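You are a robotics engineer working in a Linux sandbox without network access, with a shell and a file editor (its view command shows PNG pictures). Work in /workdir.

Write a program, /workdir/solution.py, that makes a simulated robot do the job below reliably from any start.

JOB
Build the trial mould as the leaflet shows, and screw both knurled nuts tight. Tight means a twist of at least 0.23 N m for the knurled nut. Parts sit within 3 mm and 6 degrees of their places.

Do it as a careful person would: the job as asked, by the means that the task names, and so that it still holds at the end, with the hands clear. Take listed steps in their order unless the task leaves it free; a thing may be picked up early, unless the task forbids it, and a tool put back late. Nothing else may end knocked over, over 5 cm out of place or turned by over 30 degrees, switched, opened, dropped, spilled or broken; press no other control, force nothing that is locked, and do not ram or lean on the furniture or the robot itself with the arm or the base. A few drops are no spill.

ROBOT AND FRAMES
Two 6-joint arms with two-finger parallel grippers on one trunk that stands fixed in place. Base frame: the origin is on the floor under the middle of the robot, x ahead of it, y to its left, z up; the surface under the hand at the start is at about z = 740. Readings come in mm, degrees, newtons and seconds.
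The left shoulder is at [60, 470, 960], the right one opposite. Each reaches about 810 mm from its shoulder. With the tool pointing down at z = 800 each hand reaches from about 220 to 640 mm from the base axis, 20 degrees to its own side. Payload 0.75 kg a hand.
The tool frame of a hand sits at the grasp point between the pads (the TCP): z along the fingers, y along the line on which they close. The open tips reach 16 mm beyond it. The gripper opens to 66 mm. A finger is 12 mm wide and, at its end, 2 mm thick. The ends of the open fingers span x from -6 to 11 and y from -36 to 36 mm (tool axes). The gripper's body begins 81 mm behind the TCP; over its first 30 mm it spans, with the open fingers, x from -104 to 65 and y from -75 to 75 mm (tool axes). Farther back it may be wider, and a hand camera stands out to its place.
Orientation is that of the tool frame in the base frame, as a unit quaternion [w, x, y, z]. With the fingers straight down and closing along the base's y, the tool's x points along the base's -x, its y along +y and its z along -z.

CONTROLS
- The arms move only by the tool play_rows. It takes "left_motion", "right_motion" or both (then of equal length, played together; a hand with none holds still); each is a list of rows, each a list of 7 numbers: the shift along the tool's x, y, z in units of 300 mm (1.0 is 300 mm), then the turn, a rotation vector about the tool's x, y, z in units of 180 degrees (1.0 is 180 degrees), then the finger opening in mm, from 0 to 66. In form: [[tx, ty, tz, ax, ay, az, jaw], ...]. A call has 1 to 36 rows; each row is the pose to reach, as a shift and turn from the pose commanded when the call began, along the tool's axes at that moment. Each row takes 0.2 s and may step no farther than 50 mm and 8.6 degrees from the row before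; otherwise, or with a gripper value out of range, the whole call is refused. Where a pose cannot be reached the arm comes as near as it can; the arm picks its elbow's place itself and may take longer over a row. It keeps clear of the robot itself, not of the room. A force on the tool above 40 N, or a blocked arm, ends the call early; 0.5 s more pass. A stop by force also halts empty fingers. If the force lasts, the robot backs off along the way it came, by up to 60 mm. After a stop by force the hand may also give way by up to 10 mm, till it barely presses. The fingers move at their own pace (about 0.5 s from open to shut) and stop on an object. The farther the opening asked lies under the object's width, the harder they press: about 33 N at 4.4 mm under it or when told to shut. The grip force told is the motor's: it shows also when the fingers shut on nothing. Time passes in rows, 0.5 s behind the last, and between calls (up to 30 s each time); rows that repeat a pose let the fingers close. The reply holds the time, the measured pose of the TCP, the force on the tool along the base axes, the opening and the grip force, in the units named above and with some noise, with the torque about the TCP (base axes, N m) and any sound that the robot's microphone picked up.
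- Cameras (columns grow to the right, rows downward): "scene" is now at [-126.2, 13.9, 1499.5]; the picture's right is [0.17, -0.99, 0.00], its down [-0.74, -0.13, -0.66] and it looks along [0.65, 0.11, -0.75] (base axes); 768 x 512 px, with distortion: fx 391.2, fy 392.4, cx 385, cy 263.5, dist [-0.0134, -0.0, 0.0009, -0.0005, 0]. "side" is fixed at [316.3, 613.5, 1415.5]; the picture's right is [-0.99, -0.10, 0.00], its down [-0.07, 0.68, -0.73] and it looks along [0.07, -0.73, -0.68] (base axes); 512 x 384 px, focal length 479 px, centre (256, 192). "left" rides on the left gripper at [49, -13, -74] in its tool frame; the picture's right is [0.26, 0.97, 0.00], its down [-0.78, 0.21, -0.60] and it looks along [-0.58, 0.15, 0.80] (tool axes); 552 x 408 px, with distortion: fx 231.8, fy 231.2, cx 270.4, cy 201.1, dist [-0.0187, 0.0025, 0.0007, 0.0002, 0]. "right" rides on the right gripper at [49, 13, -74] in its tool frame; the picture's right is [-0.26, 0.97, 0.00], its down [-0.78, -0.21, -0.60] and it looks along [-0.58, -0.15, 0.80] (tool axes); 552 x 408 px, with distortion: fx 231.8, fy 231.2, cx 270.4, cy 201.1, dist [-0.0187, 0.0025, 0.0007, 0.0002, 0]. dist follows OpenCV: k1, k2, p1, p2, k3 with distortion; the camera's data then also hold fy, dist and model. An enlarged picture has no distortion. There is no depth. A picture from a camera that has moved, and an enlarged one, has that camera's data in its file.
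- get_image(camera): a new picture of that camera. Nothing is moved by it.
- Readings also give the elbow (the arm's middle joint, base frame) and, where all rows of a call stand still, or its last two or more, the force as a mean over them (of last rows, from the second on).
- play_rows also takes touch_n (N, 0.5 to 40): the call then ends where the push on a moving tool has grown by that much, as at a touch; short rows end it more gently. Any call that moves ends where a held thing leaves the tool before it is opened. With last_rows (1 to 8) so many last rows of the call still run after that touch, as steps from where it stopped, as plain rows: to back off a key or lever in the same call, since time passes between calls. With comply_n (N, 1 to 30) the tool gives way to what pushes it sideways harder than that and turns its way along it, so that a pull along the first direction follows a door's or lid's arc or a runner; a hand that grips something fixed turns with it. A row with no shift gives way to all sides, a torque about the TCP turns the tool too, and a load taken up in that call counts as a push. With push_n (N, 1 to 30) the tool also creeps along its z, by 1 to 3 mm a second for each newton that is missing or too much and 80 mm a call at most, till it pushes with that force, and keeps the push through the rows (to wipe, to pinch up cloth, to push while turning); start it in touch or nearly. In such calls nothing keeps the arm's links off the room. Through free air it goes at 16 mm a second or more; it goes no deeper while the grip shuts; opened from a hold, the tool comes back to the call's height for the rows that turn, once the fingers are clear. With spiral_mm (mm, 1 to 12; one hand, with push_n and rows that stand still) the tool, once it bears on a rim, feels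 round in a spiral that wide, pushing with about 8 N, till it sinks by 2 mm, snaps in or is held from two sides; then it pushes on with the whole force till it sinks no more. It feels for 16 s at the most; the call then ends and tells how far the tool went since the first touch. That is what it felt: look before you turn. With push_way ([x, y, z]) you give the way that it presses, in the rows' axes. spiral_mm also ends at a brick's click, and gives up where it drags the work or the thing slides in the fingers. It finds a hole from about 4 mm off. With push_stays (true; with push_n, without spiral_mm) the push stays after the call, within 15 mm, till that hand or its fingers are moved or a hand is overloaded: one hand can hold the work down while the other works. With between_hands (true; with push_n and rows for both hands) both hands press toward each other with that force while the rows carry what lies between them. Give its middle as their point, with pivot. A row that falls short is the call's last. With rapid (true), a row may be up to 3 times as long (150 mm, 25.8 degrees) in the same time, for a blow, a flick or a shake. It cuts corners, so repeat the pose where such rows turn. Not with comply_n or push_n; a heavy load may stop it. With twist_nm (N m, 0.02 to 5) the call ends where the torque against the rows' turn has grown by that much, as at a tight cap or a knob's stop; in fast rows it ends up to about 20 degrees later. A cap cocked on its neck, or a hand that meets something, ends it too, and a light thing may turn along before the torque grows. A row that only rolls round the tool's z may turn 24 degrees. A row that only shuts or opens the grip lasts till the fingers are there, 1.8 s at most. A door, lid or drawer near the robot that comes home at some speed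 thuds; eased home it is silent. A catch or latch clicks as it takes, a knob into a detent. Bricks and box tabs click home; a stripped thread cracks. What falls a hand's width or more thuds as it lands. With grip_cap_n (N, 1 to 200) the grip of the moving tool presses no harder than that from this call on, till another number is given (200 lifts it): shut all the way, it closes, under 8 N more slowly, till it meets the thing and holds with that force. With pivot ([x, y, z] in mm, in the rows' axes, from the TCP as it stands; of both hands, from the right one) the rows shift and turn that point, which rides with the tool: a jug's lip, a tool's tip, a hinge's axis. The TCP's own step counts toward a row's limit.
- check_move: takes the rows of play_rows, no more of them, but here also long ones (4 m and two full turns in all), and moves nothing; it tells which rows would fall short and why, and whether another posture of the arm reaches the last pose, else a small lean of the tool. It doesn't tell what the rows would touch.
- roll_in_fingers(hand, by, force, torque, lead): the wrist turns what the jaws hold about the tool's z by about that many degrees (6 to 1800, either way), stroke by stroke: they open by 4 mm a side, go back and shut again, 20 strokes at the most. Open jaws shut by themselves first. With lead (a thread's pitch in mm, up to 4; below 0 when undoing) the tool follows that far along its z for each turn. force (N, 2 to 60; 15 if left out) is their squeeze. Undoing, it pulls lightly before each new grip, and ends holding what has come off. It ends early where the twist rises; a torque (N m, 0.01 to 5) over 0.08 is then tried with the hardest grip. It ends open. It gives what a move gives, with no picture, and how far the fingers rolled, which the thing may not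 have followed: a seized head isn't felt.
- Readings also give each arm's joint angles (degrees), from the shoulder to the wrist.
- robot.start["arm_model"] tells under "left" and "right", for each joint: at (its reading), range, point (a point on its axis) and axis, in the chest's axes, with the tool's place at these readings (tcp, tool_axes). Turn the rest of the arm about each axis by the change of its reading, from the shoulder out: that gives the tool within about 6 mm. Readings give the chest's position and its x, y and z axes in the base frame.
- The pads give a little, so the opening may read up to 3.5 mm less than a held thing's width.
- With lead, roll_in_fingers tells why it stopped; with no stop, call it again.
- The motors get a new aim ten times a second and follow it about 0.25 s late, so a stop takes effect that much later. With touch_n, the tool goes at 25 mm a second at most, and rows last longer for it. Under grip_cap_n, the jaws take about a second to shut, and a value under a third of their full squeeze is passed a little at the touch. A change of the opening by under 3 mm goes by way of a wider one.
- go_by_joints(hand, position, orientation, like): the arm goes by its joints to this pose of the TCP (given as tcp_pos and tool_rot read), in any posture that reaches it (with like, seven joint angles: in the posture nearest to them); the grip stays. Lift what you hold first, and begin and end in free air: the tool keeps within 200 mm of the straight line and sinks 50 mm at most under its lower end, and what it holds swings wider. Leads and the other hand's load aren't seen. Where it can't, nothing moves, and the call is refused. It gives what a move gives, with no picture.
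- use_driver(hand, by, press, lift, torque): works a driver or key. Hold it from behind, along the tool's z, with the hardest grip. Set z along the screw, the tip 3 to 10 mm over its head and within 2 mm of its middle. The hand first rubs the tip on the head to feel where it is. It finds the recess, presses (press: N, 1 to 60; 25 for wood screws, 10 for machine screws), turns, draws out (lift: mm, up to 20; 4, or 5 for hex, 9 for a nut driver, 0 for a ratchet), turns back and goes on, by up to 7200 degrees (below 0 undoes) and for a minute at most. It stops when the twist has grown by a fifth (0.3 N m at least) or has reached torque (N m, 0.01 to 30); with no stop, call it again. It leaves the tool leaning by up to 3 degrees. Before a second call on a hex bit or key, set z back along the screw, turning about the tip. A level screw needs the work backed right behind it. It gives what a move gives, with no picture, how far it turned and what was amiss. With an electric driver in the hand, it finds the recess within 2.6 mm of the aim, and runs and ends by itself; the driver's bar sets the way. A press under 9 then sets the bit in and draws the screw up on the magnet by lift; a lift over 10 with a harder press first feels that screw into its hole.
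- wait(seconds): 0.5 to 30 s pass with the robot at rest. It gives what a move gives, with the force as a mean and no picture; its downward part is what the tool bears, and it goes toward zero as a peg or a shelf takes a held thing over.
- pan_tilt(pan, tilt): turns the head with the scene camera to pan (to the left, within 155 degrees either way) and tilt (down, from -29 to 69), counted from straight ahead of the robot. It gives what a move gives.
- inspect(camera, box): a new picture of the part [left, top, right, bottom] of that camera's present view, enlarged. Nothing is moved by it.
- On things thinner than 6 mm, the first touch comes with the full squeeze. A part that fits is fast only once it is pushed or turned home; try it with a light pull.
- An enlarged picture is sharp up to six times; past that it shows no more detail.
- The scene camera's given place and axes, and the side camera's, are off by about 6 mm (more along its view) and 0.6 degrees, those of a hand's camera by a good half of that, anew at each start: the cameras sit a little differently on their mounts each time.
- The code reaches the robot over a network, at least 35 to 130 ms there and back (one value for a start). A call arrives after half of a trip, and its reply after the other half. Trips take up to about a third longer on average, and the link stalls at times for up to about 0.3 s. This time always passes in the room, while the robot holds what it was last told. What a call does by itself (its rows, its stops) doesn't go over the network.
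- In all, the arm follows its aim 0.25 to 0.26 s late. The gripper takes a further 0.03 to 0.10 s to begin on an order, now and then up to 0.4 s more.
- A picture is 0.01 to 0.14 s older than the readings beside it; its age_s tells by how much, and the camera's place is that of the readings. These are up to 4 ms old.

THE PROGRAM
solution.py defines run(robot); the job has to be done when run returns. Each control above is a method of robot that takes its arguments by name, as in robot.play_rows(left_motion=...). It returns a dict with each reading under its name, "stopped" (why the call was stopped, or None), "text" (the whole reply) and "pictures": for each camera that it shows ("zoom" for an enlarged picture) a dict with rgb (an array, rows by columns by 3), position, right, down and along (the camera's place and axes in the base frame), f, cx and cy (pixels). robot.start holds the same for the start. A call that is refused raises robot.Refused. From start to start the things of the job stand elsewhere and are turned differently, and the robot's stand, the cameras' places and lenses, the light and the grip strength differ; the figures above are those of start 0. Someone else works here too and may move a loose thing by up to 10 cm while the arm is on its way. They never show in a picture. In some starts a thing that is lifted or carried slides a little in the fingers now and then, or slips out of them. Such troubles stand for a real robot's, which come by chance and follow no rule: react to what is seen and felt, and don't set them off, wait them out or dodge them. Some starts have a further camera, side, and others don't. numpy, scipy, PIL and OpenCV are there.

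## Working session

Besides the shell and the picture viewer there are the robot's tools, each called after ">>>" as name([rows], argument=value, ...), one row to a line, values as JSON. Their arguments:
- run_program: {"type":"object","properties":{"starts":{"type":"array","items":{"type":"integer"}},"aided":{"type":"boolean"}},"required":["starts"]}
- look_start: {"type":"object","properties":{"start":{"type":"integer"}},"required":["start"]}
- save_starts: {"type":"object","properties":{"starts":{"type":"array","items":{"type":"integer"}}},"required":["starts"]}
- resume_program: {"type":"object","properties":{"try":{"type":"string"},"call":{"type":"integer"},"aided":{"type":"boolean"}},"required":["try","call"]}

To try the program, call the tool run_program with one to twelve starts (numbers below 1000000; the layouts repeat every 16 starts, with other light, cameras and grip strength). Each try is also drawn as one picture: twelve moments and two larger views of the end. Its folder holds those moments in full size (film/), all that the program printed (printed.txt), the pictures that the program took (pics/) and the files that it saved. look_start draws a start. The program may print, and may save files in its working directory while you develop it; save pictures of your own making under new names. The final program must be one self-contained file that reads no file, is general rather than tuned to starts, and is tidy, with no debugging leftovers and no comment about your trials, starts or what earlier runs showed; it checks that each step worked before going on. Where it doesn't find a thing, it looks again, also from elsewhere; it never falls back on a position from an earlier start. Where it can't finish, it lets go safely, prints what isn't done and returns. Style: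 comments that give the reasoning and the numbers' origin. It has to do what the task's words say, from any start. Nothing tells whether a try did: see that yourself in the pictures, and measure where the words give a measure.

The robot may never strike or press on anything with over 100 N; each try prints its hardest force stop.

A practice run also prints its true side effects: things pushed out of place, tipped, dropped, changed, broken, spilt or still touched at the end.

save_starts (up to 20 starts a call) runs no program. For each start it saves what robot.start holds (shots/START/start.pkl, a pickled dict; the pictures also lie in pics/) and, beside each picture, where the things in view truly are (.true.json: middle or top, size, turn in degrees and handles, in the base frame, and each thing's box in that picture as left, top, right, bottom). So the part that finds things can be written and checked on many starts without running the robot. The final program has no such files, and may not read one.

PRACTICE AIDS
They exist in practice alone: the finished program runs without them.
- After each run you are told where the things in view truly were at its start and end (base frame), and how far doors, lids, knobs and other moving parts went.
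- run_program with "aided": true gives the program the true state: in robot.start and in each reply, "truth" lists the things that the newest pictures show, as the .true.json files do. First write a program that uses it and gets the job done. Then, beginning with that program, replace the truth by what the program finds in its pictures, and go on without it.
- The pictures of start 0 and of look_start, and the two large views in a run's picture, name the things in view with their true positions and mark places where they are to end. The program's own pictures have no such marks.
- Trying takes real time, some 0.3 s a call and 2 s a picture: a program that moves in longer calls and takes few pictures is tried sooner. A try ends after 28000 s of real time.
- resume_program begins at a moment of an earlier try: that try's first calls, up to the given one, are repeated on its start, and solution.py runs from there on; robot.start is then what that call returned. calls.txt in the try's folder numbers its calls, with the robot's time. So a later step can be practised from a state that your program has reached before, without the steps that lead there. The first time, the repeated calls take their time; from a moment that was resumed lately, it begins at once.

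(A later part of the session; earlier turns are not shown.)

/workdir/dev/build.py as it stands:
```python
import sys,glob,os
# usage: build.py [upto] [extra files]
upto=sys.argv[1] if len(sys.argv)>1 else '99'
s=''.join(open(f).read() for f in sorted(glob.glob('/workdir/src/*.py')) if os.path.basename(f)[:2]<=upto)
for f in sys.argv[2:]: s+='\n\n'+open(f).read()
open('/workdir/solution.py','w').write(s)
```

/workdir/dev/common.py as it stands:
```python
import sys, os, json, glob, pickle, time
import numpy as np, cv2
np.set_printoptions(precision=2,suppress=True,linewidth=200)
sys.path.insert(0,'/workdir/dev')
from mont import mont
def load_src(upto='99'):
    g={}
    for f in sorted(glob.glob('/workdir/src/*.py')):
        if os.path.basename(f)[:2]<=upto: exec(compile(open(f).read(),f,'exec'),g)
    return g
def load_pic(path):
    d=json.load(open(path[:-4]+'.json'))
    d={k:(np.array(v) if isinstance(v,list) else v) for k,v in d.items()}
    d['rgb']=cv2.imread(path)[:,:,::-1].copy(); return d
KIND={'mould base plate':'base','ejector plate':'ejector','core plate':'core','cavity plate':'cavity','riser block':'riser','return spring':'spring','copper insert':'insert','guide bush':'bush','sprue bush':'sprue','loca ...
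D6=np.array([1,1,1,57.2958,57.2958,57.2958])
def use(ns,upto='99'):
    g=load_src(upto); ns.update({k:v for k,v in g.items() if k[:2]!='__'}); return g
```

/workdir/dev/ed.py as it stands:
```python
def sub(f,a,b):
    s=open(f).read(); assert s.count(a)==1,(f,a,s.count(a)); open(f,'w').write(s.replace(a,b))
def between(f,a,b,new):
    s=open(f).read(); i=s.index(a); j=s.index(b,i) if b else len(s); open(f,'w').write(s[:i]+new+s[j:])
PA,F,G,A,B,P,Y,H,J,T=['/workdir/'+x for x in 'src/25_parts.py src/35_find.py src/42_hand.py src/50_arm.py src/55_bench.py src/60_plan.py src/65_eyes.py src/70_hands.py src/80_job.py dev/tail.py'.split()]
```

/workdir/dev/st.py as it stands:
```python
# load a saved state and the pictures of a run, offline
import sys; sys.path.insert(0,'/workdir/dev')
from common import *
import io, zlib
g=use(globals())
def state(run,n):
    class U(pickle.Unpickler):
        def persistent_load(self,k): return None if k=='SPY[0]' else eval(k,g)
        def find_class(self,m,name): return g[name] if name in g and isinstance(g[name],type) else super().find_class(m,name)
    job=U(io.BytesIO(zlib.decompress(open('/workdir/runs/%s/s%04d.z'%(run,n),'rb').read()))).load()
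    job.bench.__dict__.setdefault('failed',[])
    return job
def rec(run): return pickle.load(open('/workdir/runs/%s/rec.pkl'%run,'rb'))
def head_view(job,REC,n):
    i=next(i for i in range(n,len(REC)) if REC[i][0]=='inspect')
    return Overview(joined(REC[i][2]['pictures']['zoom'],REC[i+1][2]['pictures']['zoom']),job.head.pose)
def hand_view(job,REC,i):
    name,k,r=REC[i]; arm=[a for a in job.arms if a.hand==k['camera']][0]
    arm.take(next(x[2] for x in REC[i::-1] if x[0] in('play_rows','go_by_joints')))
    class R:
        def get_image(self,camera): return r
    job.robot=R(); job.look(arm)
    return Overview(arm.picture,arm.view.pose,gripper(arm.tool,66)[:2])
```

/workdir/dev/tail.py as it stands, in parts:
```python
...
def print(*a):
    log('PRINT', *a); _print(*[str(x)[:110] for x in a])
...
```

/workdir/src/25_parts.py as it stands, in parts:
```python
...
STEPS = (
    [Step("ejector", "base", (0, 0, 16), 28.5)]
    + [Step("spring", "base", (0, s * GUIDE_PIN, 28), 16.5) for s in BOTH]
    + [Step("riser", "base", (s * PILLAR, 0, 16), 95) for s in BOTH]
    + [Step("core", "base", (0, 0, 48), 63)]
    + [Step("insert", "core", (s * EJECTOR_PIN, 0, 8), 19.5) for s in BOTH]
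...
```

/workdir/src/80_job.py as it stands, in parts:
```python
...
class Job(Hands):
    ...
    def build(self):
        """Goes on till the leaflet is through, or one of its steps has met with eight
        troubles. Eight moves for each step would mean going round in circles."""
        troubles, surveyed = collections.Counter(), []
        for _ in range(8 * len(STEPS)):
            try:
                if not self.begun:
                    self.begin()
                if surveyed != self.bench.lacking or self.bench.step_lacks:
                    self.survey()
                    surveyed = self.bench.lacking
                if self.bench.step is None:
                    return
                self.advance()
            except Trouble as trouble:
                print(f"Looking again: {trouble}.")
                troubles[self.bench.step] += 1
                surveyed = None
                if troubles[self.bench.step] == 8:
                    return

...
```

>>> run_program(starts=[131,132,133,134,135,136], aided=true)

```text
start 131: the program ran to its end; ended at 1763 s after 895 calls; force stops 0; side effects: none; picture: runs/047_start131/film.png
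truly, at the start (base frame, mm): mould base plate middle [528.0, -23.0, 796.0], turned -92.0 degrees; ejector plate middle [360.0, 188.0, 770.0], turned 62.0 degrees; core plate middle [485.0, 167.0, 749.0], turned 97.0 degrees; cavity plate middle [591.0, 155.0, 750.0], turned -91.0 degrees; riser block middle [383.0, 92.0, 756.0], turned -36.0 degrees; return spring middle [574.0, -205.0, 750.0], turned -173.0 degrees; copper insert middle [328.0, 21.0, 750.0], turned 152.0 degrees; guide bush middle [383.0, -274.0, 753.0], turned 15.0 degrees; riser block middle [328.0, -105.0, 756.0], turned 0.0 degrees; return spring middle [512.0, -180.0, 750.0], turned -173.0 degrees; copper insert middle [472.0, -229.0, 750.0], turned -139.0 degrees; guide bush middle [381.0, 32.0, 753.0], turned -91.0 degrees; sprue bush middle [612.0, -90.0, 755.0], turned 122.0 degrees; locating ring middle [357.0, -195.0, 745.0], turned 113.0 degrees; knurled nut middle [436.0, -298.0, 748.0], turned 134.0 degrees; knurled nut middle [568.0, -153.0, 748.0], turned -99.0 degrees
truly, at the end (base frame, mm): mould base plate middle [479.0, -185.0, 796.0], turned -109.0 degrees; ejector plate middle [478.0, -185.0, 786.0], turned 71.0 degrees; core plate middle [479.0, -184.0, 797.0], turned 71.0 degrees; cavity plate middle [479.0, -185.0, 816.0], turned -109.0 degrees; riser block middle [462.0, -232.0, 772.0], turned -109.0 degrees; return spring middle [493.0, -189.0, 778.0], turned -138.0 degrees; copper insert middle [472.0, -204.0, 806.0], turned -109.0 degrees; guide bush middle [495.0, -137.0, 823.0], turned 75.0 degrees; riser block middle [494.0, -137.0, 772.0], turned 72.0 degrees; return spring middle [463.0, -180.0, 778.0], turned -121.0 degrees; copper insert middle [485.0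, -164.0, 806.0], turned -109.0 degrees; guide bush middle [463.0, -232.0, 823.0], turned -59.0 degrees; sprue bush middle [479.0, -185.0, 825.0], turned -100.0 degrees; locating ring middle [479.0, -186.0, 831.0], turned 77.0 degrees; knurled nut middle [463.0, -232.0, 844.0], turned 146.0 degrees; knurled nut middle [495.0, -137.0, 844.0], turned -155.0 degrees
Looking again: dropped ejector.
Looking again: dropped riser.
Looking again: dropped cavity.
Looking again: dropped sprue.
Looking again: dropped ring.
The mould is built, its nuts tight.
895 calls 133 pics cpu 192

start 132: the program ran to its end; ended at 1466 s after 805 calls; force stops 0; side effects: none; picture: runs/047_start132/film.png
truly, at the start (base frame, mm): mould base plate middle [490.0, 25.0, 796.0], turned -90.0 degrees; ejector plate middle [288.0, 217.0, 770.0], turned 49.0 degrees; core plate middle [426.0, 198.0, 749.0], turned -71.0 degrees; cavity plate middle [530.0, 195.0, 750.0], turned -95.0 degrees; riser block middle [326.0, -214.0, 756.0], turned 79.0 degrees; return spring middle [305.0, -155.0, 750.0], turned 24.0 degrees; copper insert middle [321.0, -45.0, 750.0], turned 51.0 degrees; guide bush middle [383.0, 64.0, 753.0], turned 99.0 degrees; riser block middle [328.0, 116.0, 756.0], turned -101.0 degrees; return spring middle [379.0, -71.0, 750.0], turned -45.0 degrees; copper insert middle [278.0, 54.0, 750.0], turned 14.0 degrees; guide bush middle [309.0, -268.0, 753.0], turned 122.0 degrees; sprue bush middle [566.0, 17.0, 755.0], turned -16.0 degrees; locating ring middle [476.0, -229.0, 745.0], turned 77.0 degrees; knurled nut middle [537.0, -145.0, 748.0], turned -47.0 degrees; knurled nut middle [481.0, -104.0, 748.0], turned -11.0 degrees
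truly, at the end (base frame, mm): mould base plate middle [459.0, -162.0, 796.0], turned -93.0 degrees; ejector plate middle [459.0, -163.0, 786.0], turned 87.0 degrees; core plate middle [459.0, -162.0, 797.0], turned -93.0 degrees; cavity plate middle [459.0, -162.0, 816.0], turned -93.0 degrees; riser block middle [462.0, -112.0, 772.0], turned 87.0 degrees; return spring middle [443.0, -162.0, 778.0], turned 59.0 degrees; copper insert middle [461.0, -141.0, 806.0], turned 87.0 degrees; guide bush middle [456.0, -213.0, 823.0], turned 155.0 degrees; riser block middle [457.0, -213.0, 772.0], turned -94.0 degrees; return spring middle [475.0, -163.0, 778.0], turned -19.0 degrees; copper insert middle [459.0, -183.0, 806.0], turned -93.0 degrees; guide bush middle [461.0, -113.0, 823.0], turned 164.0 degrees; sprue bush middle [460.0, -162.0, 825.0], turned 20.0 degrees; locating ring middle [460.0, -162.0, 831.0], turned 164.0 degrees; knurled nut middle [456.0, -212.0, 844.0], turned -151.0 degrees; knurled nut middle [461.0, -113.0, 844.0], turned -31.0 degrees
Looking again: the left arm stopped in row 11 (left hand): the held thing left the tool; the commanded pose is
The mould is built, its nuts tight.
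805 calls 107 pics cpu 121

start 133: the program ran to its end; ended at 2074 s after 1042 calls; force stops 0; side effects: none; picture: runs/047_start133/film.png
truly, at the start (base frame, mm): mould base plate middle [614.0, -75.0, 796.0], turned -94.0 degrees; ejector plate middle [400.0, 122.0, 770.0], turned -63.0 degrees; core plate middle [515.0, 108.0, 749.0], turned -114.0 degrees; cavity plate middle [643.0, 121.0, 750.0], turned -82.0 degrees; riser block middle [417.0, -58.0, 756.0], turned -94.0 degrees; return spring middle [485.0, -154.0, 750.0], turned -1.0 degrees; copper insert middle [528.0, -47.0, 750.0], turned -129.0 degrees; guide bush middle [519.0, -215.0, 753.0], turned 81.0 degrees; riser block middle [611.0, -221.0, 756.0], turned -63.0 degrees; return spring middle [470.0, -192.0, 750.0], turned -96.0 degrees; copper insert middle [635.0, -348.0, 750.0], turned -78.0 degrees; guide bush middle [378.0, -292.0, 753.0], turned -82.0 degrees; sprue bush middle [528.0, -276.0, 755.0], turned 149.0 degrees; locating ring middle [452.0, -304.0, 745.0], turned -114.0 degrees; knurled nut middle [544.0, -365.0, 748.0], turned 170.0 degrees; knurled nut middle [408.0, -180.0, 748.0], turned 104.0 degrees
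truly, at the end (base frame, mm): mould base plate middle [489.0, -262.0, 796.0], turned -112.0 degrees; ejector plate middle [489.0, -262.0, 786.0], turned 68.0 degrees; core plate middle [489.0, -262.0, 797.0], turned -112.0 degrees; cavity plate middle [489.0, -262.0, 816.0], turned -112.0 degrees; riser block middle [509.0, -216.0, 772.0], turned -113.0 degrees; return spring middle [504.0, -268.0, 778.0], turned 33.0 degrees; copper insert middle [481.0, -281.0, 806.0], turned -112.0 degrees; guide bush middle [470.0, -308.0, 823.0], turned 84.0 degrees; riser block middle [470.0, -308.0, 772.0], turned 68.0 degrees; return spring middle [474.0, -256.0, 778.0], turned -40.0 degrees; copper insert middle [497.0, -242.0, 806.0], turned 68.0 degrees; guide bush middle [508.0, -216.0, 823.0], turned -45.0 degrees; sprue bush middle [489.0, -262.0, 825.0], turned 82.0 degrees; locating ring middle [489.0, -262.0, 831.0], turned -22.0 degrees; knurled nut middle [470.0, -308.0, 844.0], turned -15.0 degrees; knurled nut middle [508.0, -216.0, 844.0], turned 107.0 degrees
Looking again: the right arm stopped in row 8 (right hand): the held thing left the tool; the commanded pose i
Looking again: dropped riser.
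Looking again: dropped sprue.
Looking again: the right arm stopped in row 10 (right hand): the held thing left the tool; the commanded pose 
Looking again: the right arm stopped in row 3 (right hand): the held thing left the tool; the commanded pose i
Looking again: dropped ejector.
Looking again: dropped spring.
Looking again: dropped riser.
Looking again: not where it was: riser.
Looking again: dropped core.
Looking again: dropped insert.
Looking again: the guide bush lies another way than it seemed to.
Looking again: the right arm stopped in row 8 (right hand): the held thing left the tool; the commanded pose i
Looking again: dropped nut.
The mould is built, its nuts tight.
1042 calls 167 pics cpu 1082

start 134: the program ran to its end; ended at 1578 s after 847 calls; force stops 0; side effects: none; picture: runs/047_start134/film.png
truly, at the start (base frame, mm): mould base plate middle [571.0, 174.0, 796.0], turned 90.0 degrees; ejector plate middle [388.0, 382.0, 770.0], turned -90.0 degrees; core plate middle [481.0, 402.0, 749.0], turned -99.0 degrees; cavity plate middle [585.0, 377.0, 750.0], turned -79.0 degrees; riser block middle [360.0, 241.0, 756.0], turned -23.0 degrees; return spring middle [494.0, 208.0, 750.0], turned 53.0 degrees; copper insert middle [421.0, 280.0, 750.0], turned -45.0 degrees; guide bush middle [605.0, 37.0, 753.0], turned 39.0 degrees; riser block middle [315.0, 406.0, 756.0], turned -14.0 degrees; return spring middle [333.0, -93.0, 750.0], turned 65.0 degrees; copper insert middle [369.0, 161.0, 750.0], turned 67.0 degrees; guide bush middle [361.0, 66.0, 753.0], turned 49.0 degrees; sprue bush middle [460.0, -22.0, 755.0], turned 116.0 degrees; locating ring middle [445.0, 72.0, 745.0], turned -43.0 degrees; knurled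 nut middle [583.0, -43.0, 748.0], turned 21.0 degrees; knurled nut middle [527.0, 19.0, 748.0], turned 106.0 degrees
truly, at the end (base frame, mm): mould base plate middle [570.0, 343.0, 796.0], turned 92.0 degrees; ejector plate middle [571.0, 343.0, 786.0], turned -87.0 degrees; core plate middle [570.0, 343.0, 797.0], turned 92.0 degrees; cavity plate middle [570.0, 344.0, 816.0], turned -88.0 degrees; riser block middle [572.0, 293.0, 772.0], turned -89.0 degrees; return spring middle [555.0, 343.0, 778.0], turned -16.0 degrees; copper insert middle [569.0, 365.0, 806.0], turned -88.0 degrees; guide bush middle [572.0, 293.0, 823.0], turned -6.0 degrees; riser block middle [568.0, 393.0, 772.0], turned -88.0 degrees; return spring middle [586.0, 344.0, 778.0], turned -3.0 degrees; copper insert middle [571.0, 323.0, 806.0], turned 92.0 degrees; guide bush middle [568.0, 393.0, 823.0], turned 99.0 degrees; sprue bush middle [570.0, 344.0, 825.0], turned 58.0 degrees; locating ring middle [570.0, 344.0, 831.0], turned -105.0 degrees; knurled nut middle [572.0, 293.0, 844.0], turned 154.0 degrees; knurled nut middle [568.0, 393.0, 844.0], turned 31.0 degrees
Looking again: dropped spring.
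Looking again: dropped bush.
Looking again: dropped sprue.
Looking again: the left arm stopped in row 10 (left hand): the held thing left the tool; the commanded pose is
Looking again: the right arm stopped in row 10 (right hand): the held thing left the tool; the commanded pose 
The mould is built, its nuts tight.
847 calls 123 pics cpu 359

start 135: the program ran to its end; ended at 1619 s after 811 calls; force stops 0; side effects: none; picture: runs/047_start135/film.png
truly, at the start (base frame, mm): mould base plate middle [533.0, 28.0, 796.0], turned -86.0 degrees; ejector plate middle [364.0, 227.0, 770.0], turned -78.0 degrees; core plate middle [474.0, 224.0, 749.0], turned -97.0 degrees; cavity plate middle [591.0, 226.0, 750.0], turned -83.0 degrees; riser block middle [352.0, 137.0, 756.0], turned 66.0 degrees; return spring middle [609.0, -37.0, 750.0], turned 133.0 degrees; copper insert middle [380.0, 28.0, 750.0], turned 45.0 degrees; guide bush middle [432.0, 82.0, 753.0], turned -18.0 degrees; riser block middle [557.0, -126.0, 756.0], turned 115.0 degrees; return spring middle [421.0, 126.0, 750.0], turned -152.0 degrees; copper insert middle [507.0, -192.0, 750.0], turned -154.0 degrees; guide bush middle [455.0, -116.0, 753.0], turned 28.0 degrees; sprue bush middle [338.0, -242.0, 755.0], turned -122.0 degrees; locating ring middle [425.0, -259.0, 745.0], turned 39.0 degrees; knurled nut middle [502.0, -269.0, 748.0], turned 3.0 degrees; knurled nut middle [602.0, -198.0, 748.0], turned 115.0 degrees
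truly, at the end (base frame, mm): mould base plate middle [470.0, 197.0, 796.0], turned -78.0 degrees; ejector plate middle [470.0, 197.0, 786.0], turned -78.0 degrees; core plate middle [470.0, 196.0, 797.0], turned -78.0 degrees; cavity plate middle [469.0, 196.0, 816.0], turned -78.0 degrees; riser block middle [460.0, 245.0, 772.0], turned 102.0 degrees; return spring middle [485.0, 200.0, 778.0], turned -166.0 degrees; copper insert middle [465.0, 217.0, 806.0], turned 102.0 degrees; guide bush middle [460.0, 245.0, 823.0], turned -3.0 degrees; riser block middle [480.0, 147.0, 772.0], turned 102.0 degrees; return spring middle [454.0, 193.0, 778.0], turned 130.0 degrees; copper insert middle [474.0, 176.0, 806.0], turned -78.0 degrees; guide bush middle [480.0, 147.0, 823.0], turned 27.0 degrees; sprue bush middle [470.0, 196.0, 825.0], turned -113.0 degrees; locating ring middle [470.0, 196.0, 831.0], turned 62.0 degrees; knurled nut middle [480.0, 148.0, 844.0], turned -8.0 degrees; knurled nut middle [460.0, 246.0, 844.0], turned 101.0 degrees
Looking again: dropped core.
Looking again: the core plate lies another way than it seemed to.
The mould is built, its nuts tight.
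811 calls 123 pics cpu 211

start 136: the program ran to its end; ended at 1890 s after 877 calls; force stops 0; side effects: none; picture: runs/047_start136/film.png
truly, at the start (base frame, mm): mould base plate middle [490.0, -44.0, 796.0], turned -88.0 degrees; ejector plate middle [313.0, 177.0, 770.0], turned -130.0 degrees; core plate middle [420.0, 145.0, 749.0], turned -92.0 degrees; cavity plate middle [533.0, 156.0, 750.0], turned -81.0 degrees; riser block middle [283.0, 45.0, 756.0], turned 70.0 degrees; return spring middle [489.0, -205.0, 750.0], turned -72.0 degrees; copper insert middle [318.0, -74.0, 750.0], turned 163.0 degrees; guide bush middle [565.0, -55.0, 753.0], turned 83.0 degrees; riser block middle [391.0, -260.0, 756.0], turned -115.0 degrees; return spring middle [380.0, -111.0, 750.0], turned -158.0 degrees; copper insert middle [399.0, 32.0, 750.0], turned -38.0 degrees; guide bush middle [507.0, -255.0, 753.0], turned -109.0 degrees; sprue bush middle [287.0, -18.0, 755.0], turned 121.0 degrees; locating ring middle [296.0, -291.0, 745.0], turned 62.0 degrees; knurled nut middle [561.0, -244.0, 748.0], turned -41.0 degrees; knurled nut middle [434.0, -175.0, 748.0], turned -55.0 degrees
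truly, at the end (base frame, mm): mould base plate middle [448.0, -183.0, 796.0], turned -107.0 degrees; ejector plate middle [449.0, -183.0, 786.0], turned 72.0 degrees; core plate middle [448.0, -183.0, 797.0], turned -107.0 degrees; cavity plate middle [449.0, -183.0, 816.0], turned -107.0 degrees; riser block middle [434.0, -230.0, 772.0], turned 73.0 degrees; return spring middle [433.0, -178.0, 778.0], turned -63.0 degrees; copper insert middle [454.0, -163.0, 806.0], turned -107.0 degrees; guide bush middle [434.0, -231.0, 823.0], turned 111.0 degrees; riser block middle [463.0, -135.0, 772.0], turned -108.0 degrees; return spring middle [463.0, -188.0, 778.0], turned -125.0 degrees; copper insert middle [442.0, -203.0, 806.0], turned -107.0 degrees; guide bush middle [463.0, -135.0, 823.0], turned 137.0 degrees; sprue bush middle [449.0, -183.0, 825.0], turned 137.0 degrees; locating ring middle [449.0, -183.0, 831.0], turned 72.0 degrees; knurled nut middle [434.0, -230.0, 844.0], turned 9.0 degrees; knurled nut middle [463.0, -135.0, 844.0], turned -55.0 degrees
Looking again: not where it was: ejector.
Looking again: dropped insert.
Looking again: dropped bush.
Looking again: dropped nut.
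Looking again: not where it was: nut.
Looking again: there is no way to move the knurled nut.
Looking again: the knurled nut lies another way than it seemed to.
Looking again: the knurled nut lies another way than it seemed to.
The mould is built, its nuts tight.
877 calls 166 pics cpu 420
```

```bash
cd /workdir; grep -h "TIGHTEN" runs/047*/log.txt | cut -c1-45 | awk '{printf "%s/%s  ", $3,$5} END{print ""}'; grep -v "follow\|jaw\|look [lr]" runs/047_start136/log.txt | sed -n '/DROP nut/,/FIT right nut/p' | cut -c1-130 | head -70
```

```text
0.34/0.11  0.35/0.14  0.36/0.08  0.36/0.11  0.38/0.10  0.35/0.11  0.37/0.09  0.35/0.10  0.34/0.11  0.35/0.12  0.35/0.10  0.34/0.11  
 663 DROP nut at [ 456.3 -226.3  900.3] [-35.8 -25.  160.3]
 663 PRINT Looking again: dropped nut.
 663 SURVEY []
 667   find nut 0.47 [ 539.8 -264.2  753.9] 90
 670   on pins -36 [ 0.1 -0.1 -1.7  0.  -0.2  0. ]
 673   on pins -33 [-2.  -0.7  7.3 -0.1 -0.6 -0. ]
 676   on pins -33 [-1.2 -2.3  2.2  0.9 -0.4 -0. ]
 676   find nut 0.48 [ 536.1 -264.7  746.4] 51
 676   find askew nut 0.50 [ 407.  -107.1  761.5] 54
 676   surveyed [] ['nut lean 50/0 off 114']
 676 CARRY nut to [ 320.  -248.3] lean 50>89
 676 PICK right nut tilt 12 at [ 530.1 -258.2  765.6]
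 678   attitude nut False 50>50
 678 PRINT Looking again: not where it was: nut.
 678 SURVEY ['nut']
 681   find nut 0.48 [ 532.3 -257.6  740. ] 0
 684   on pins -19 [-0.7 -1.  -3.   0.2 -0.2  0. ]
 687   on pins -37 [-2.1 -0.5  7.5 -0.1 -0.3  0. ]
 690   on pins -31 [ 0.9 -1.8 19.4  0.5 -0.2 -0. ]
 690   find nut 0.48 [ 536.1 -264.7  746.4] 51
 690   find askew nut 0.49 [ 414.3 -108.5  763.5] 127
 690   find nut 0.21 [690.1 213.7 753.9] 90
 690   find askew nut 0.49 [ 414.3 -108.5  763.5] 127
 692   find nut 0.24 [ 492.  -152.6  746.4] 51
 692   find askew nut 0.46 [ 454.3 -227.7  835.4] 8
 694   find nut 0.45 [ 446.8 -285.8  753.9] 90
 694   find askew nut 0.53 [ 488.2 -156.2  750.1] 84
 694   surveyed [] ['nut lean 84/0 off 100']
 694 PRINT Looking again: there is no way to move the knurled nut.
 694 SURVEY ['nut']
 697   find nut 0.50 [ 532.3 -257.5  740. ] 0
 700   on pins -42 [ 0.   0.3 -1.1 -0.3  0.   0. ]
 703   on pins -24 [-1.7 -0.3 -1.7  0.4 -0.2 -0. ]
 706   on pins -35 [ 0.6  0.1 19.3 -0.   0.1 -0. ]
 706   find nut 0.48 [ 536.1 -264.7  746.4] 51
 706   find askew nut 0.54 [ 412.6 -112.9  763.9] 127
 706   surveyed [] ['nut lean 126/0 off 97']
 706 CARRY nut to [ 328.6 -118.2] lean 126>89
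 706 PICK right nut tilt 21 at [ 408.1 -115.2  773.9]
 708   attitude nut True 123>53
 708 PRINT Looking again: the knurled nut lies another way than it seemed to.
 708 SURVEY []
 711   surveyed [] []
 711 CARRY nut to [ 308.2 -282.6] lean 66>66
 711 PICK right nut tilt 24 at [ 402.2 -122.9  775.9]
 713   attitude nut True 54>65
 713 PRINT Looking again: the knurled nut lies another way than it seemed to.
 713 SURVEY []
 716   find nut 0.47 [ 536.1 -264.7  746.4] 51
 719   on pins -37 [-1.2  0.3  0.2  0.5 -0.2  0. ]
 722   on pins -34 [-2.4 -0.4  7.1 -0.2 -0.3 -0. ]
 725   on pins -31 [-0.6 -2.2  0.8  0.6 -0.3 -0. ]
 725   find nut 0.47 [ 539.8 -264.3  753.9] 90
 725   find askew nut 0.50 [ 408.8 -107.1  759.2] 54
 725   find nut 0.00 None None
 725   find askew nut 0.50 [ 408.8 -107.1  759.2] 54
 727   find nut 0.25 [ 487.9 -236.6  753.9] 90
 727   find askew nut 0.46 [ 454.6 -227.7  835.4] 7
 729   find nut 0.45 [ 445.7 -288.2  753.9] 90
 729   find askew nut 0.50 [ 458.  -223.5  838.5] 46
 732   find nut 0.05 [353.2 234.4 746.4] 51
 732   find askew nut 0.49 [466.2 -92.5 765.2] 123
 735   find nut 0.37 [730.4 275.8 753.9] 90
 735   find askew nut 0.38 [ 383.6 -210.   764. ] 124
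 738   find nut 0.03 [414.3 216.2 740. ] 0
 738   find askew nut 0.22 [591.9 180.2 777.3] 88
 741   find nut 0.41 [ 535.7 -272.9  746.4] 51
 741   find askew nut 0.31 [ 401.8 -186.9  772.3] 71
 744   find nut 0.40 [566.5 248.1 753.9] 90
 744   find askew nut 0.28 [595.6 274.8 754.2] 88
```

```bash
cd /workdir; grep -v "follow\|jaw\|look [lr]" runs/047_start136/log.txt | sed -n '/^ 744/,/FIT right nut/p' | cut -c1-130 | head -24; cat > /tmp/a.py <<'E'
import sys; sys.path.insert(0,'dev')
from st import *
start,REC,_,_=rec('047_start136')
i=next(i for i in range(663,700) if REC[i][0]=='inspect')
print([t for t in REC[i+1][2]['truth'] if 'nut' in t['name']])
a=REC[i+1][2]['pictures']['zoom']['rgb'][:,:,::-1]
b=cv2.imread('runs/047_start136/v0678.jpg'); c=cv2.imread('runs/047_start136/v0708.jpg')
cv2.imwrite('/tmp/s.png',np.hstack([cv2.resize(a,(900,600)),np.vstack([cv2.resize(x,(406,300)) for x in (b,c)])]))
E
python /tmp/a.py
```

```text
 744   find nut 0.40 [566.5 248.1 753.9] 90
 744   find askew nut 0.28 [595.6 274.8 754.2] 88
 747   find nut 0.48 [ 606.3 -284.6  740. ] 0
 747   find askew nut 0.43 [ 409.9 -132.   765.6] 131
 750   find nut 0.14 [503.8 269.1 753.9] 90
 750   find askew nut 0.22 [502.7 250.9 756.2] 106
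 753   find nut 0.33 [ 477.7 -247.8  740. ] 0
 753   find askew nut 0.64 [ 454.8 -226.6  835.3] 7
 753   surveyed [] ['nut lean 6/0 off 7']
 753 CARRY nut to [ 320. -230.] lean 6>0
 753 PICK right nut tilt 25 at [ 459.3 -220.6  851.4]
 755   attitude nut False 8>8
 768 SURVEY ['nut']
 771   find nut 0.83 [ 325.7 -229.1  740. ] 0
 771   surveyed [] ['nut lean 0/9 off 5']
 771 PICK right nut tilt 0 at [ 327.6 -227.5  764.5]
 773   attitude nut False 0>0
 778 FIT right nut
[{'name': 'knurled nut', 'centre': [461.0, -224.0, 834.0], 'size': [28.0, 28.0, 17.0], 'yaw': -38.0, 'tilt': 0, 'foot_top_z': [826.0, 843.0]}, {'name': 'knurled nut', 'centre': [463.0, -134.0, 844.0], 'size': [28.0, 28.0, 17.0], 'yaw': -55.0, 'tilt': 0, 'foot_top_z': [836.0, 853.0]}]
```

View /tmp/s.png

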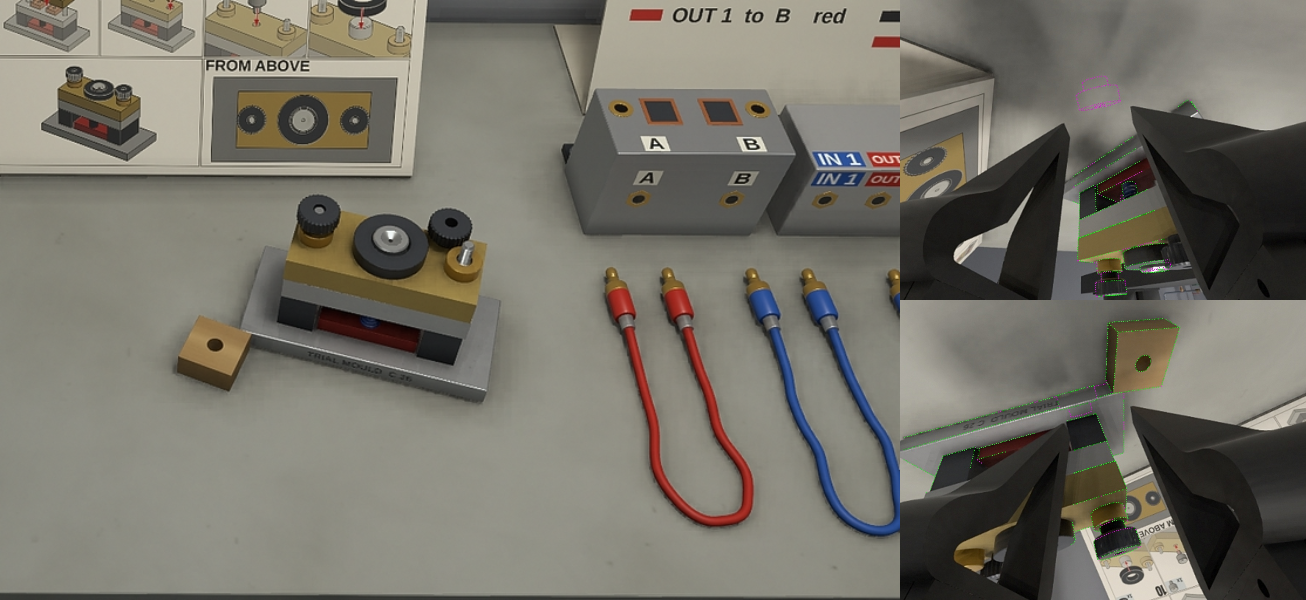

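```bash
cd /workdir; cat > /tmp/e.py <<'E'
import sys; sys.path.insert(0,'dev')
from ed import *
sub(J,'''        """Goes on till the leaflet is through, or one of its steps has met with eight
        troubles. Eight moves for each step would mean going round in circles."""
        troubles, surveyed = collections.Counter(), []
        for _ in range(8 * len(STEPS)):''','''        """Goes on till the leaflet is through, or one of its steps has met with a dozen
        troubles. A step takes two or three moves; ten each would be going round in circles."""
        troubles, surveyed = collections.Counter(), []
        for _ in range(10 * len(STEPS)):''')
sub(J,"if troubles[self.bench.step] == 8:","if troubles[self.bench.step] == 12:")
E
python /tmp/e.py; python dev/lint.py; cat src/00_head.py src/10_geom.py src/20_shape.py; sed -n 1,78p src/25_parts.py; sed -n 60,95p src/30_view.py; cat dev/lint.py
```

```text
unused ['_', '__len__', 'run']
[] 2512
"""Builds the trial mould of the leaflet and screws its two nuts tight.

The head's camera finds the parts by colour and outline. The fits have about half
a millimetre of play, while the soft arms are truly some millimetres and degrees
from where they are read; so before every grip and every fit the hand's own camera
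matches the parts' shapes to its picture, and the move is made from what it saw.
Whenever a step isn't seen or felt to have worked, the bench is surveyed anew and
the job goes on from what is there.

Lengths are in mm, and poses are 4 x 4 matrices in the robot's base frame.
"""

import collections
import functools
import itertools

import cv2
import numpy as np
from scipy.linalg import block_diag
from scipy.spatial import ConvexHull
from scipy.spatial.transform import Rotation


# --------------------------------------------------------------------------
# Frames
# --------------------------------------------------------------------------

def rot(vec):
    """Rotation matrix of a rotation vector (radians)."""
    return cv2.Rodrigues(np.asarray(vec, float).reshape(3))[0]


def rotvec(R):
    return Rotation.from_matrix(R).as_rotvec()


def turn(axis, degrees):
    """Rotation about the x (0), y (1) or z (2) axis."""
    return rot(np.eye(3)[axis] * np.radians(degrees))


def frame(R=None, p=(0, 0, 0)):
    T = np.eye(4)
    if R is not None:
        T[:3, :3] = R
    T[:3, 3] = p
    return T


def upright(x, y, z, yaw=0.0):
    return frame(turn(2, yaw), (x, y, z))


def inv(T):
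    return frame(T[:3, :3].T, -T[:3, :3].T @ T[:3, 3])


def apply(T, P):
    return np.asarray(P, float) @ T[:3, :3].T + T[:3, 3]


def shifted(T, d):
    return frame(T[:3, :3], T[:3, 3] + d)


def raised(T, mm):
    return shifted(T, (0, 0, mm))


def nudged(T, step, about):
    """T after a small shift step[:3] and a turn step[3:] about a point."""
    R = rot(step[3:])
    return frame(R @ T[:3, :3], R @ (T[:3, 3] - about) + about + step[:3])


def gap(A, B):
    """The shift (mm) and turn (radians) that lead from pose A to pose B."""
    return np.r_[B[:3, 3] - A[:3, 3], rotvec(B[:3, :3] @ A[:3, :3].T)]


def yaw_of(T):
    return np.degrees(np.arctan2(T[1, 0], T[0, 0]))


def lean_of(T):
    return np.degrees(np.arccos(np.clip(T[2, 2], -1, 1)))


def wrap(angle, period=360.0):
    return (angle + period / 2) % period - period / 2


def unit(v):
    v = np.asarray(v, float)
    return v / (np.linalg.norm(v, axis=-1, keepdims=True) + 1e-12)


def norm(v):
    return np.linalg.norm(v, axis=-1)


# --------------------------------------------------------------------------
# Shapes: solids that hide things, and the edges that a camera sees of them
# --------------------------------------------------------------------------

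def rectangle(x0, x1, y0, y1, z):
    return np.array([(x0, y0, z), (x1, y0, z), (x1, y1, z), (x0, y1, z)], float)


def box(x0, x1, y0, y1, z0, z1):
    return np.vstack([rectangle(x0, x1, y0, y1, z0), rectangle(x0, x1, y0, y1, z1)])


def circle(x, y, r, z, n):
    a = np.arange(n) * 2 * np.pi / n
    return np.c_[x + r * np.cos(a), y + r * np.sin(a), np.full(n, z)]


class Shape:
    """Blocks (two rectangles, joined) and turned pieces (x, y, [(r, z), ...]
    from the bottom up), with further edges: circles (x, y, r, z) and
    rectangles. The top sunk mm of a block hide nothing.
    """

    SPACING = 0.5                       # mm between the samples of an edge

    def __init__(self, blocks=(), turned=(), circles=(), rectangles=(), sunk=0.0):
        lines, circles, cylinders = [], list(circles), []
        self.barrels, self.planes, self.solids = [], [], list(blocks)
        for corners in [b[i:i + 4] for b in blocks for i in (0, 4)] + list(rectangles):
            lines += zip(corners, np.roll(corners, 1, 0))
        for corners in blocks:
            lines += zip(corners[:4], corners[4:])
            lowered = corners - np.repeat([[0, 0, 0], [0, 0, sunk]], 4, 0)
            self.planes.append(np.unique(ConvexHull(lowered).equations.round(6), axis=0))
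        for x, y, profile in turned:
            circles += [(x, y, r, z) for r, z in profile]
            for (r0, z0), (r1, z1) in zip(profile, profile[1:]):
                if z1 > z0:
                    cylinders.append((x, y, min(r0, r1), z0, z1))
                    self.solids.append(np.vstack([circle(x, y, r0, z0, 16),
                                                  circle(x, y, r1, z1, 16)]))
                if r0 == r1:
                    self.barrels.append((x, y, r0, z0, z1))
        edges = [self._line(*ends) for ends in lines] + [self._circle(*c) for c in circles]
        self.cylinders = np.array(cylinders, float).reshape(-1, 5)
        self.points = np.vstack([p for p, _ in edges])
        self.tangents = np.vstack([t for _, t in edges])
        self.corners = np.vstack(self.solids)
        self.low, self.high = self.corners.min(0), self.corners.max(0)
        self.middle = (self.low + self.high) / 2
        self.radius = norm(self.corners - self.middle).max()

    def _line(self, a, b):
        a, b = np.array(a, float), np.array(b, float)
        n = max(2, int(norm(b - a) / self.SPACING))
        s = (np.arange(n) + 0.5) / n
        return a + s[:, None] * (b - a), np.tile(unit(b - a), (n, 1))

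    def _circle(self, x, y, r, z):
        points = circle(x, y, r, z, max(24, int(2 * np.pi * r / self.SPACING)))
        return points, np.cross([0, 0, 1], points - (x, y, z)) / r

    def edges(self, eye):
        """Edge samples and their tangents, with the cylinders' outlines as
        they are seen from eye."""
        edges = [(self.points, self.tangents)]
        for x, y, r, z0, z1 in self.barrels:
            d = np.hypot(eye[0] - x, eye[1] - y)
            if d > 1.05 * r:
                towards = np.arctan2(eye[1] - y, eye[0] - x)
                for a in towards + np.array([1, -1]) * np.arccos(r / d):
                    p = (x + r * np.cos(a), y + r * np.sin(a))
                    edges.append(self._line(p + (z0,), p + (z1,)))
        return np.vstack([p for p, _ in edges]), np.vstack([t for _, t in edges])

    def hides(self, P, eye, grow):
        """Which of the points P lie behind a solid grown by so many mm."""
        D = eye - P
        D = np.where(np.abs(D) < 1e-9, 1e-9, D)
        hidden = np.zeros(len(P), bool)
        for planes in self.planes:
            rate = D @ planes[:, :3].T + 1e-9
            cross = (grow - planes[:, 3] - P @ planes[:, :3].T) / rate
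            hidden |= np.where(rate < 0, cross, 0).max(1) < np.where(rate > 0, cross, 1).min(1)
        for x, y, r, z0, z1 in self.cylinders:
            Q = P[:, :2] - (x, y)
            dd = (D[:, :2] ** 2).sum(1)
            mid = -(Q * D[:, :2]).sum(1) / dd
            half = mid ** 2 - ((Q ** 2).sum(1) - (r + grow) ** 2) / dd
            half = np.sqrt(np.maximum(half, 0))
            a, b = (z0 - grow - P[:, 2]) / D[:, 2], (z1 + grow - P[:, 2]) / D[:, 2]
            enter = np.maximum(mid - half, np.minimum(a, b))
            leave = np.minimum(mid + half, np.maximum(a, b))
            hidden |= np.maximum(enter, 0) < np.minimum(leave, 1)
        return hidden


# --------------------------------------------------------------------------
# The parts. Sizes in mm, measured in enlarged pictures; each shape's origin is
# the middle of its underside.
# --------------------------------------------------------------------------

TABLE = 740.0
BOTH = (1, -1)
PILLAR = 50.0               # the pillars stand this far from the middle, along x
PILLARS = [(s * PILLAR, 0, 0) for s in BOTH]
GUIDE_PIN = 16.0            # the springs' pins, along y
EJECTOR_PIN = 21.0          # the ejector's pins and the inserts' pockets, along x


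def slab(length, width, height):
    return box(-length / 2, length / 2, -width / 2, width / 2, 0, height)


SHAPES = {
    "base": Shape(
        [slab(176, 84, 15)],
        [(s * PILLAR, 0, [(4.9, 16), (4.9, 94), (4, 94), (4, 109.7), (3.4, 110.8)]) for s in BOTH]
        + [(0, s * GUIDE_PIN, [(3.7, 16), (3.7, 43.6), (3, 44.4)]) for s in BOTH]
        + [(s * PILLAR, -s * 19, [(2.2, 16), (2.2, 22)]) for s in BOTH]),
    "ejector": Shape(
        [slab(70, 50, 11.7)],
        [(s * EJECTOR_PIN, 0, [(2.4, 11.7), (2.4, 58.5), (1.6, 59.5)]) for s in BOTH],
        [(0, s * GUIDE_PIN, 4.6, 11.7) for s in BOTH]),
    "spring": Shape([], [(0, 0, [(7.1, 0.5), (7.1, 18.6)])], [(0, 0, 5.1, 18.6)]),
    "riser": Shape([slab(26, 56, 32)], [],
                   [(0, y, r, z) for y, r in ((-19, 3.6), (0, 5.5), (19, 3.6)) for z in (0, 32)]),
    "core": Shape(
        [slab(128, 56, 18)], [], [(s * PILLAR, 0, 5.3, 18) for s in BOTH],
        [rectangle(-13.3, 13.3, -15.3, 15.3, 18) + (s * EJECTOR_PIN, 0, 0) for s in BOTH]),
    "insert": Shape([slab(26, 30, 19.5)], [], [(0, 0, 3.7, 0), (0, 0, 3.7, 17)],
                    [rectangle(-11, 11, -12.6, 12.6, 19.5)], sunk=2.5),
    "cavity": Shape([slab(128, 56, 20)], [],
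                    [(s * PILLAR, 0, 8.2, 20) for s in BOTH] + [(0, 0, 5.2, 20)]),
    "bush": Shape([], [(0, 0, [(7.9, 0.6), (7.9, 15.8), (11.9, 15.8), (11.9, 25.7)])],
                  [(0, 0, 5.3, 0.6), (0, 0, 5.3, 26)]),
    "sprue": Shape([], [(0, 0, [(4.9, 0.6), (4.9, 15.5), (11.8, 15.5), (11.8, 29), (11, 29.7)])],
                   [(0, 0, 7, 29.7)]),
    "ring": Shape([], [(0, 0, [(24.9, 0), (24.9, 10.4)])], [(0, 0, 12.7, 10.4)]),
    "nut": Shape([], [(0, 0, [(8.2, 0), (8.2, 7), (13.9, 7), (13.9, 16.6)])],
                 [(0, 0, 4, 0), (0, 0, 4, 16.6)]),
    "block": Shape([slab(40, 40, 19)], [], [(0, 0, 5.5, 19)]),
}
TALLEST = 60.0              # of the loose parts
PILLAR_TOP = 111.0
TIGHT, JUST_TIGHT = 0.34, 0.26      # N m: half more than the 0.23 asked, and 0.03 more
WEIGHTS = collections.defaultdict(lambda: 0.3, ejector=1.0, riser=3.0, core=3.3, cavity=3.3)
FINISHED = Shape([slab(176, 84, 16), slab(128, 56, 97), slab(128, 28, 113)])

# How a part that has slipped may come to rest, besides upright: turned about its
# x (0) or y (1) axis by so many degrees. The odd angles are for a part that lies
# on both its rims.
FALLS = collections.defaultdict(list, {
    "spring": [(1, 90)],
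    "riser": [(0, 90), (1, 90)],
    "insert": [(0, 90), (1, 90), (1, 180)],
    "bush": [(1, 76), (1, 90), (1, 180)],
    "sprue": [(1, 66), (1, 90), (1, 180)],
    "nut": [(1, 51), (1, 90), (1, 180)],
})


def resting(shape, R):
    """The pose of a shape in the attitude R on level ground, its middle over the origin."""
    return frame(R, np.r_[-(R @ shape.middle)[:2], -(shape.corners @ R[2]).min()])


def rests_of(kind):
    return [np.eye(4)] + [resting(SHAPES[kind], turn(*fall)) for fall in FALLS[kind]]


# The leaflet's steps. A part's seat is given on the part that locates it; entry
# is the height over the seat at which it first meets pins or the rim of a hole.

    def scale(self, X):
        """Pixels per mm at the points X."""
        return self.f[0] / np.maximum((X - self.eye) @ self.pose[:3, 2], 1.0)


class View(Lens):
    """A picture with its camera."""

    WAYS = 8                # directions of edges that are told apart
    FAINT = 2.0             # grey levels per pixel that count as half an edge

    def __init__(self, picture, pose):
        super().__init__(picture, pose)
        self.rgb = picture["rgb"]
        self.smooth = cv2.GaussianBlur(self.rgb.astype(np.float32), (0, 0), 0.8)
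        self._maps = {}

    def colours(self, uv):
        uv = np.asarray(uv, np.float32)
        flat = uv.reshape(-1, 2)
        # remap takes no more than 32767 rows or columns.
        rows = np.resize(flat, (len(flat) // 1000 + 1, 1000, 2))
        got = cv2.remap(self.smooth, rows, None, cv2.INTER_LINEAR,
                        borderMode=cv2.BORDER_REPLICATE)
        return got.reshape(-1, 3)[:len(flat)].reshape(uv.shape[:-1] + (3,))

    def edge_maps(self, slack):
        """For each direction, how surely an edge runs within slack pixels."""
        if slack not in self._maps:
            if slack == 0:
                gx = cv2.Sobel(self.smooth, cv2.CV_32F, 1, 0) / 8
                gy = cv2.Sobel(self.smooth, cv2.CV_32F, 0, 1) / 8
                xx, xy, yy = (gx * gx).mean(2), (gx * gy).mean(2), (gy * gy).mean(2)
                across = [np.sqrt(np.maximum(
                    xx * np.cos(a) ** 2 + xy * np.sin(2 * a) + yy * np.sin(a) ** 2, 0))
import ast,re,glob
s=''.join(open(f).read() for f in sorted(glob.glob('/workdir/src/*.py'))); t=ast.parse(s)
names=[n.name for n in ast.walk(t) if isinstance(n,(ast.FunctionDef,ast.ClassDef))]+[n.id for n in ast.walk(t) if isinstance(n,ast.Name) and isinstance(n.ctx,ast.Store)]+[n.attr for n in ast.walk(t) if isinstance(n,ast.Attribute) and isinstance(n.ctx,ast.Store)]+[a.asname or a.name for n in ast.walk(t) if isinstance(n,(ast.Import,ast.ImportFrom)) for a in n.names]
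used={n.id for n in ast.walk(t) if isinstance(n,ast.Name) and isinstance(n.ctx,ast.Load)}|{n.attr for n in ast.walk(t) if isinstance(n,ast.Attribute) and isinstance(n.ctx,ast.Load)}
print('unused',sorted(set(names)-used))
for f in ast.walk(t):
    if isinstance(f,ast.FunctionDef):
        st={n.id for n in ast.walk(f) if isinstance(n,ast.Name) and isinstance(n.ctx,ast.Store)}|{a.arg for a in f.args.args}; ld={n.id for n in ast.walk(f) if isinstance(n,ast.Name) and isinstance(n.ctx,ast.Load)}
        if st-ld-{'_','self'}: print(f.name,st-ld-{'_','self'})
print([i+1 for i,l in enumerate(s.split('\n')) if len(l)>100],len(s.split('\n')))
```

```bash
cd /workdir; python dev/build.py; cp solution.py dev/cand1.py; wc -l solution.py; grep -c "pickle\|open(" solution.py
```

```text
2511 solution.py
0
```

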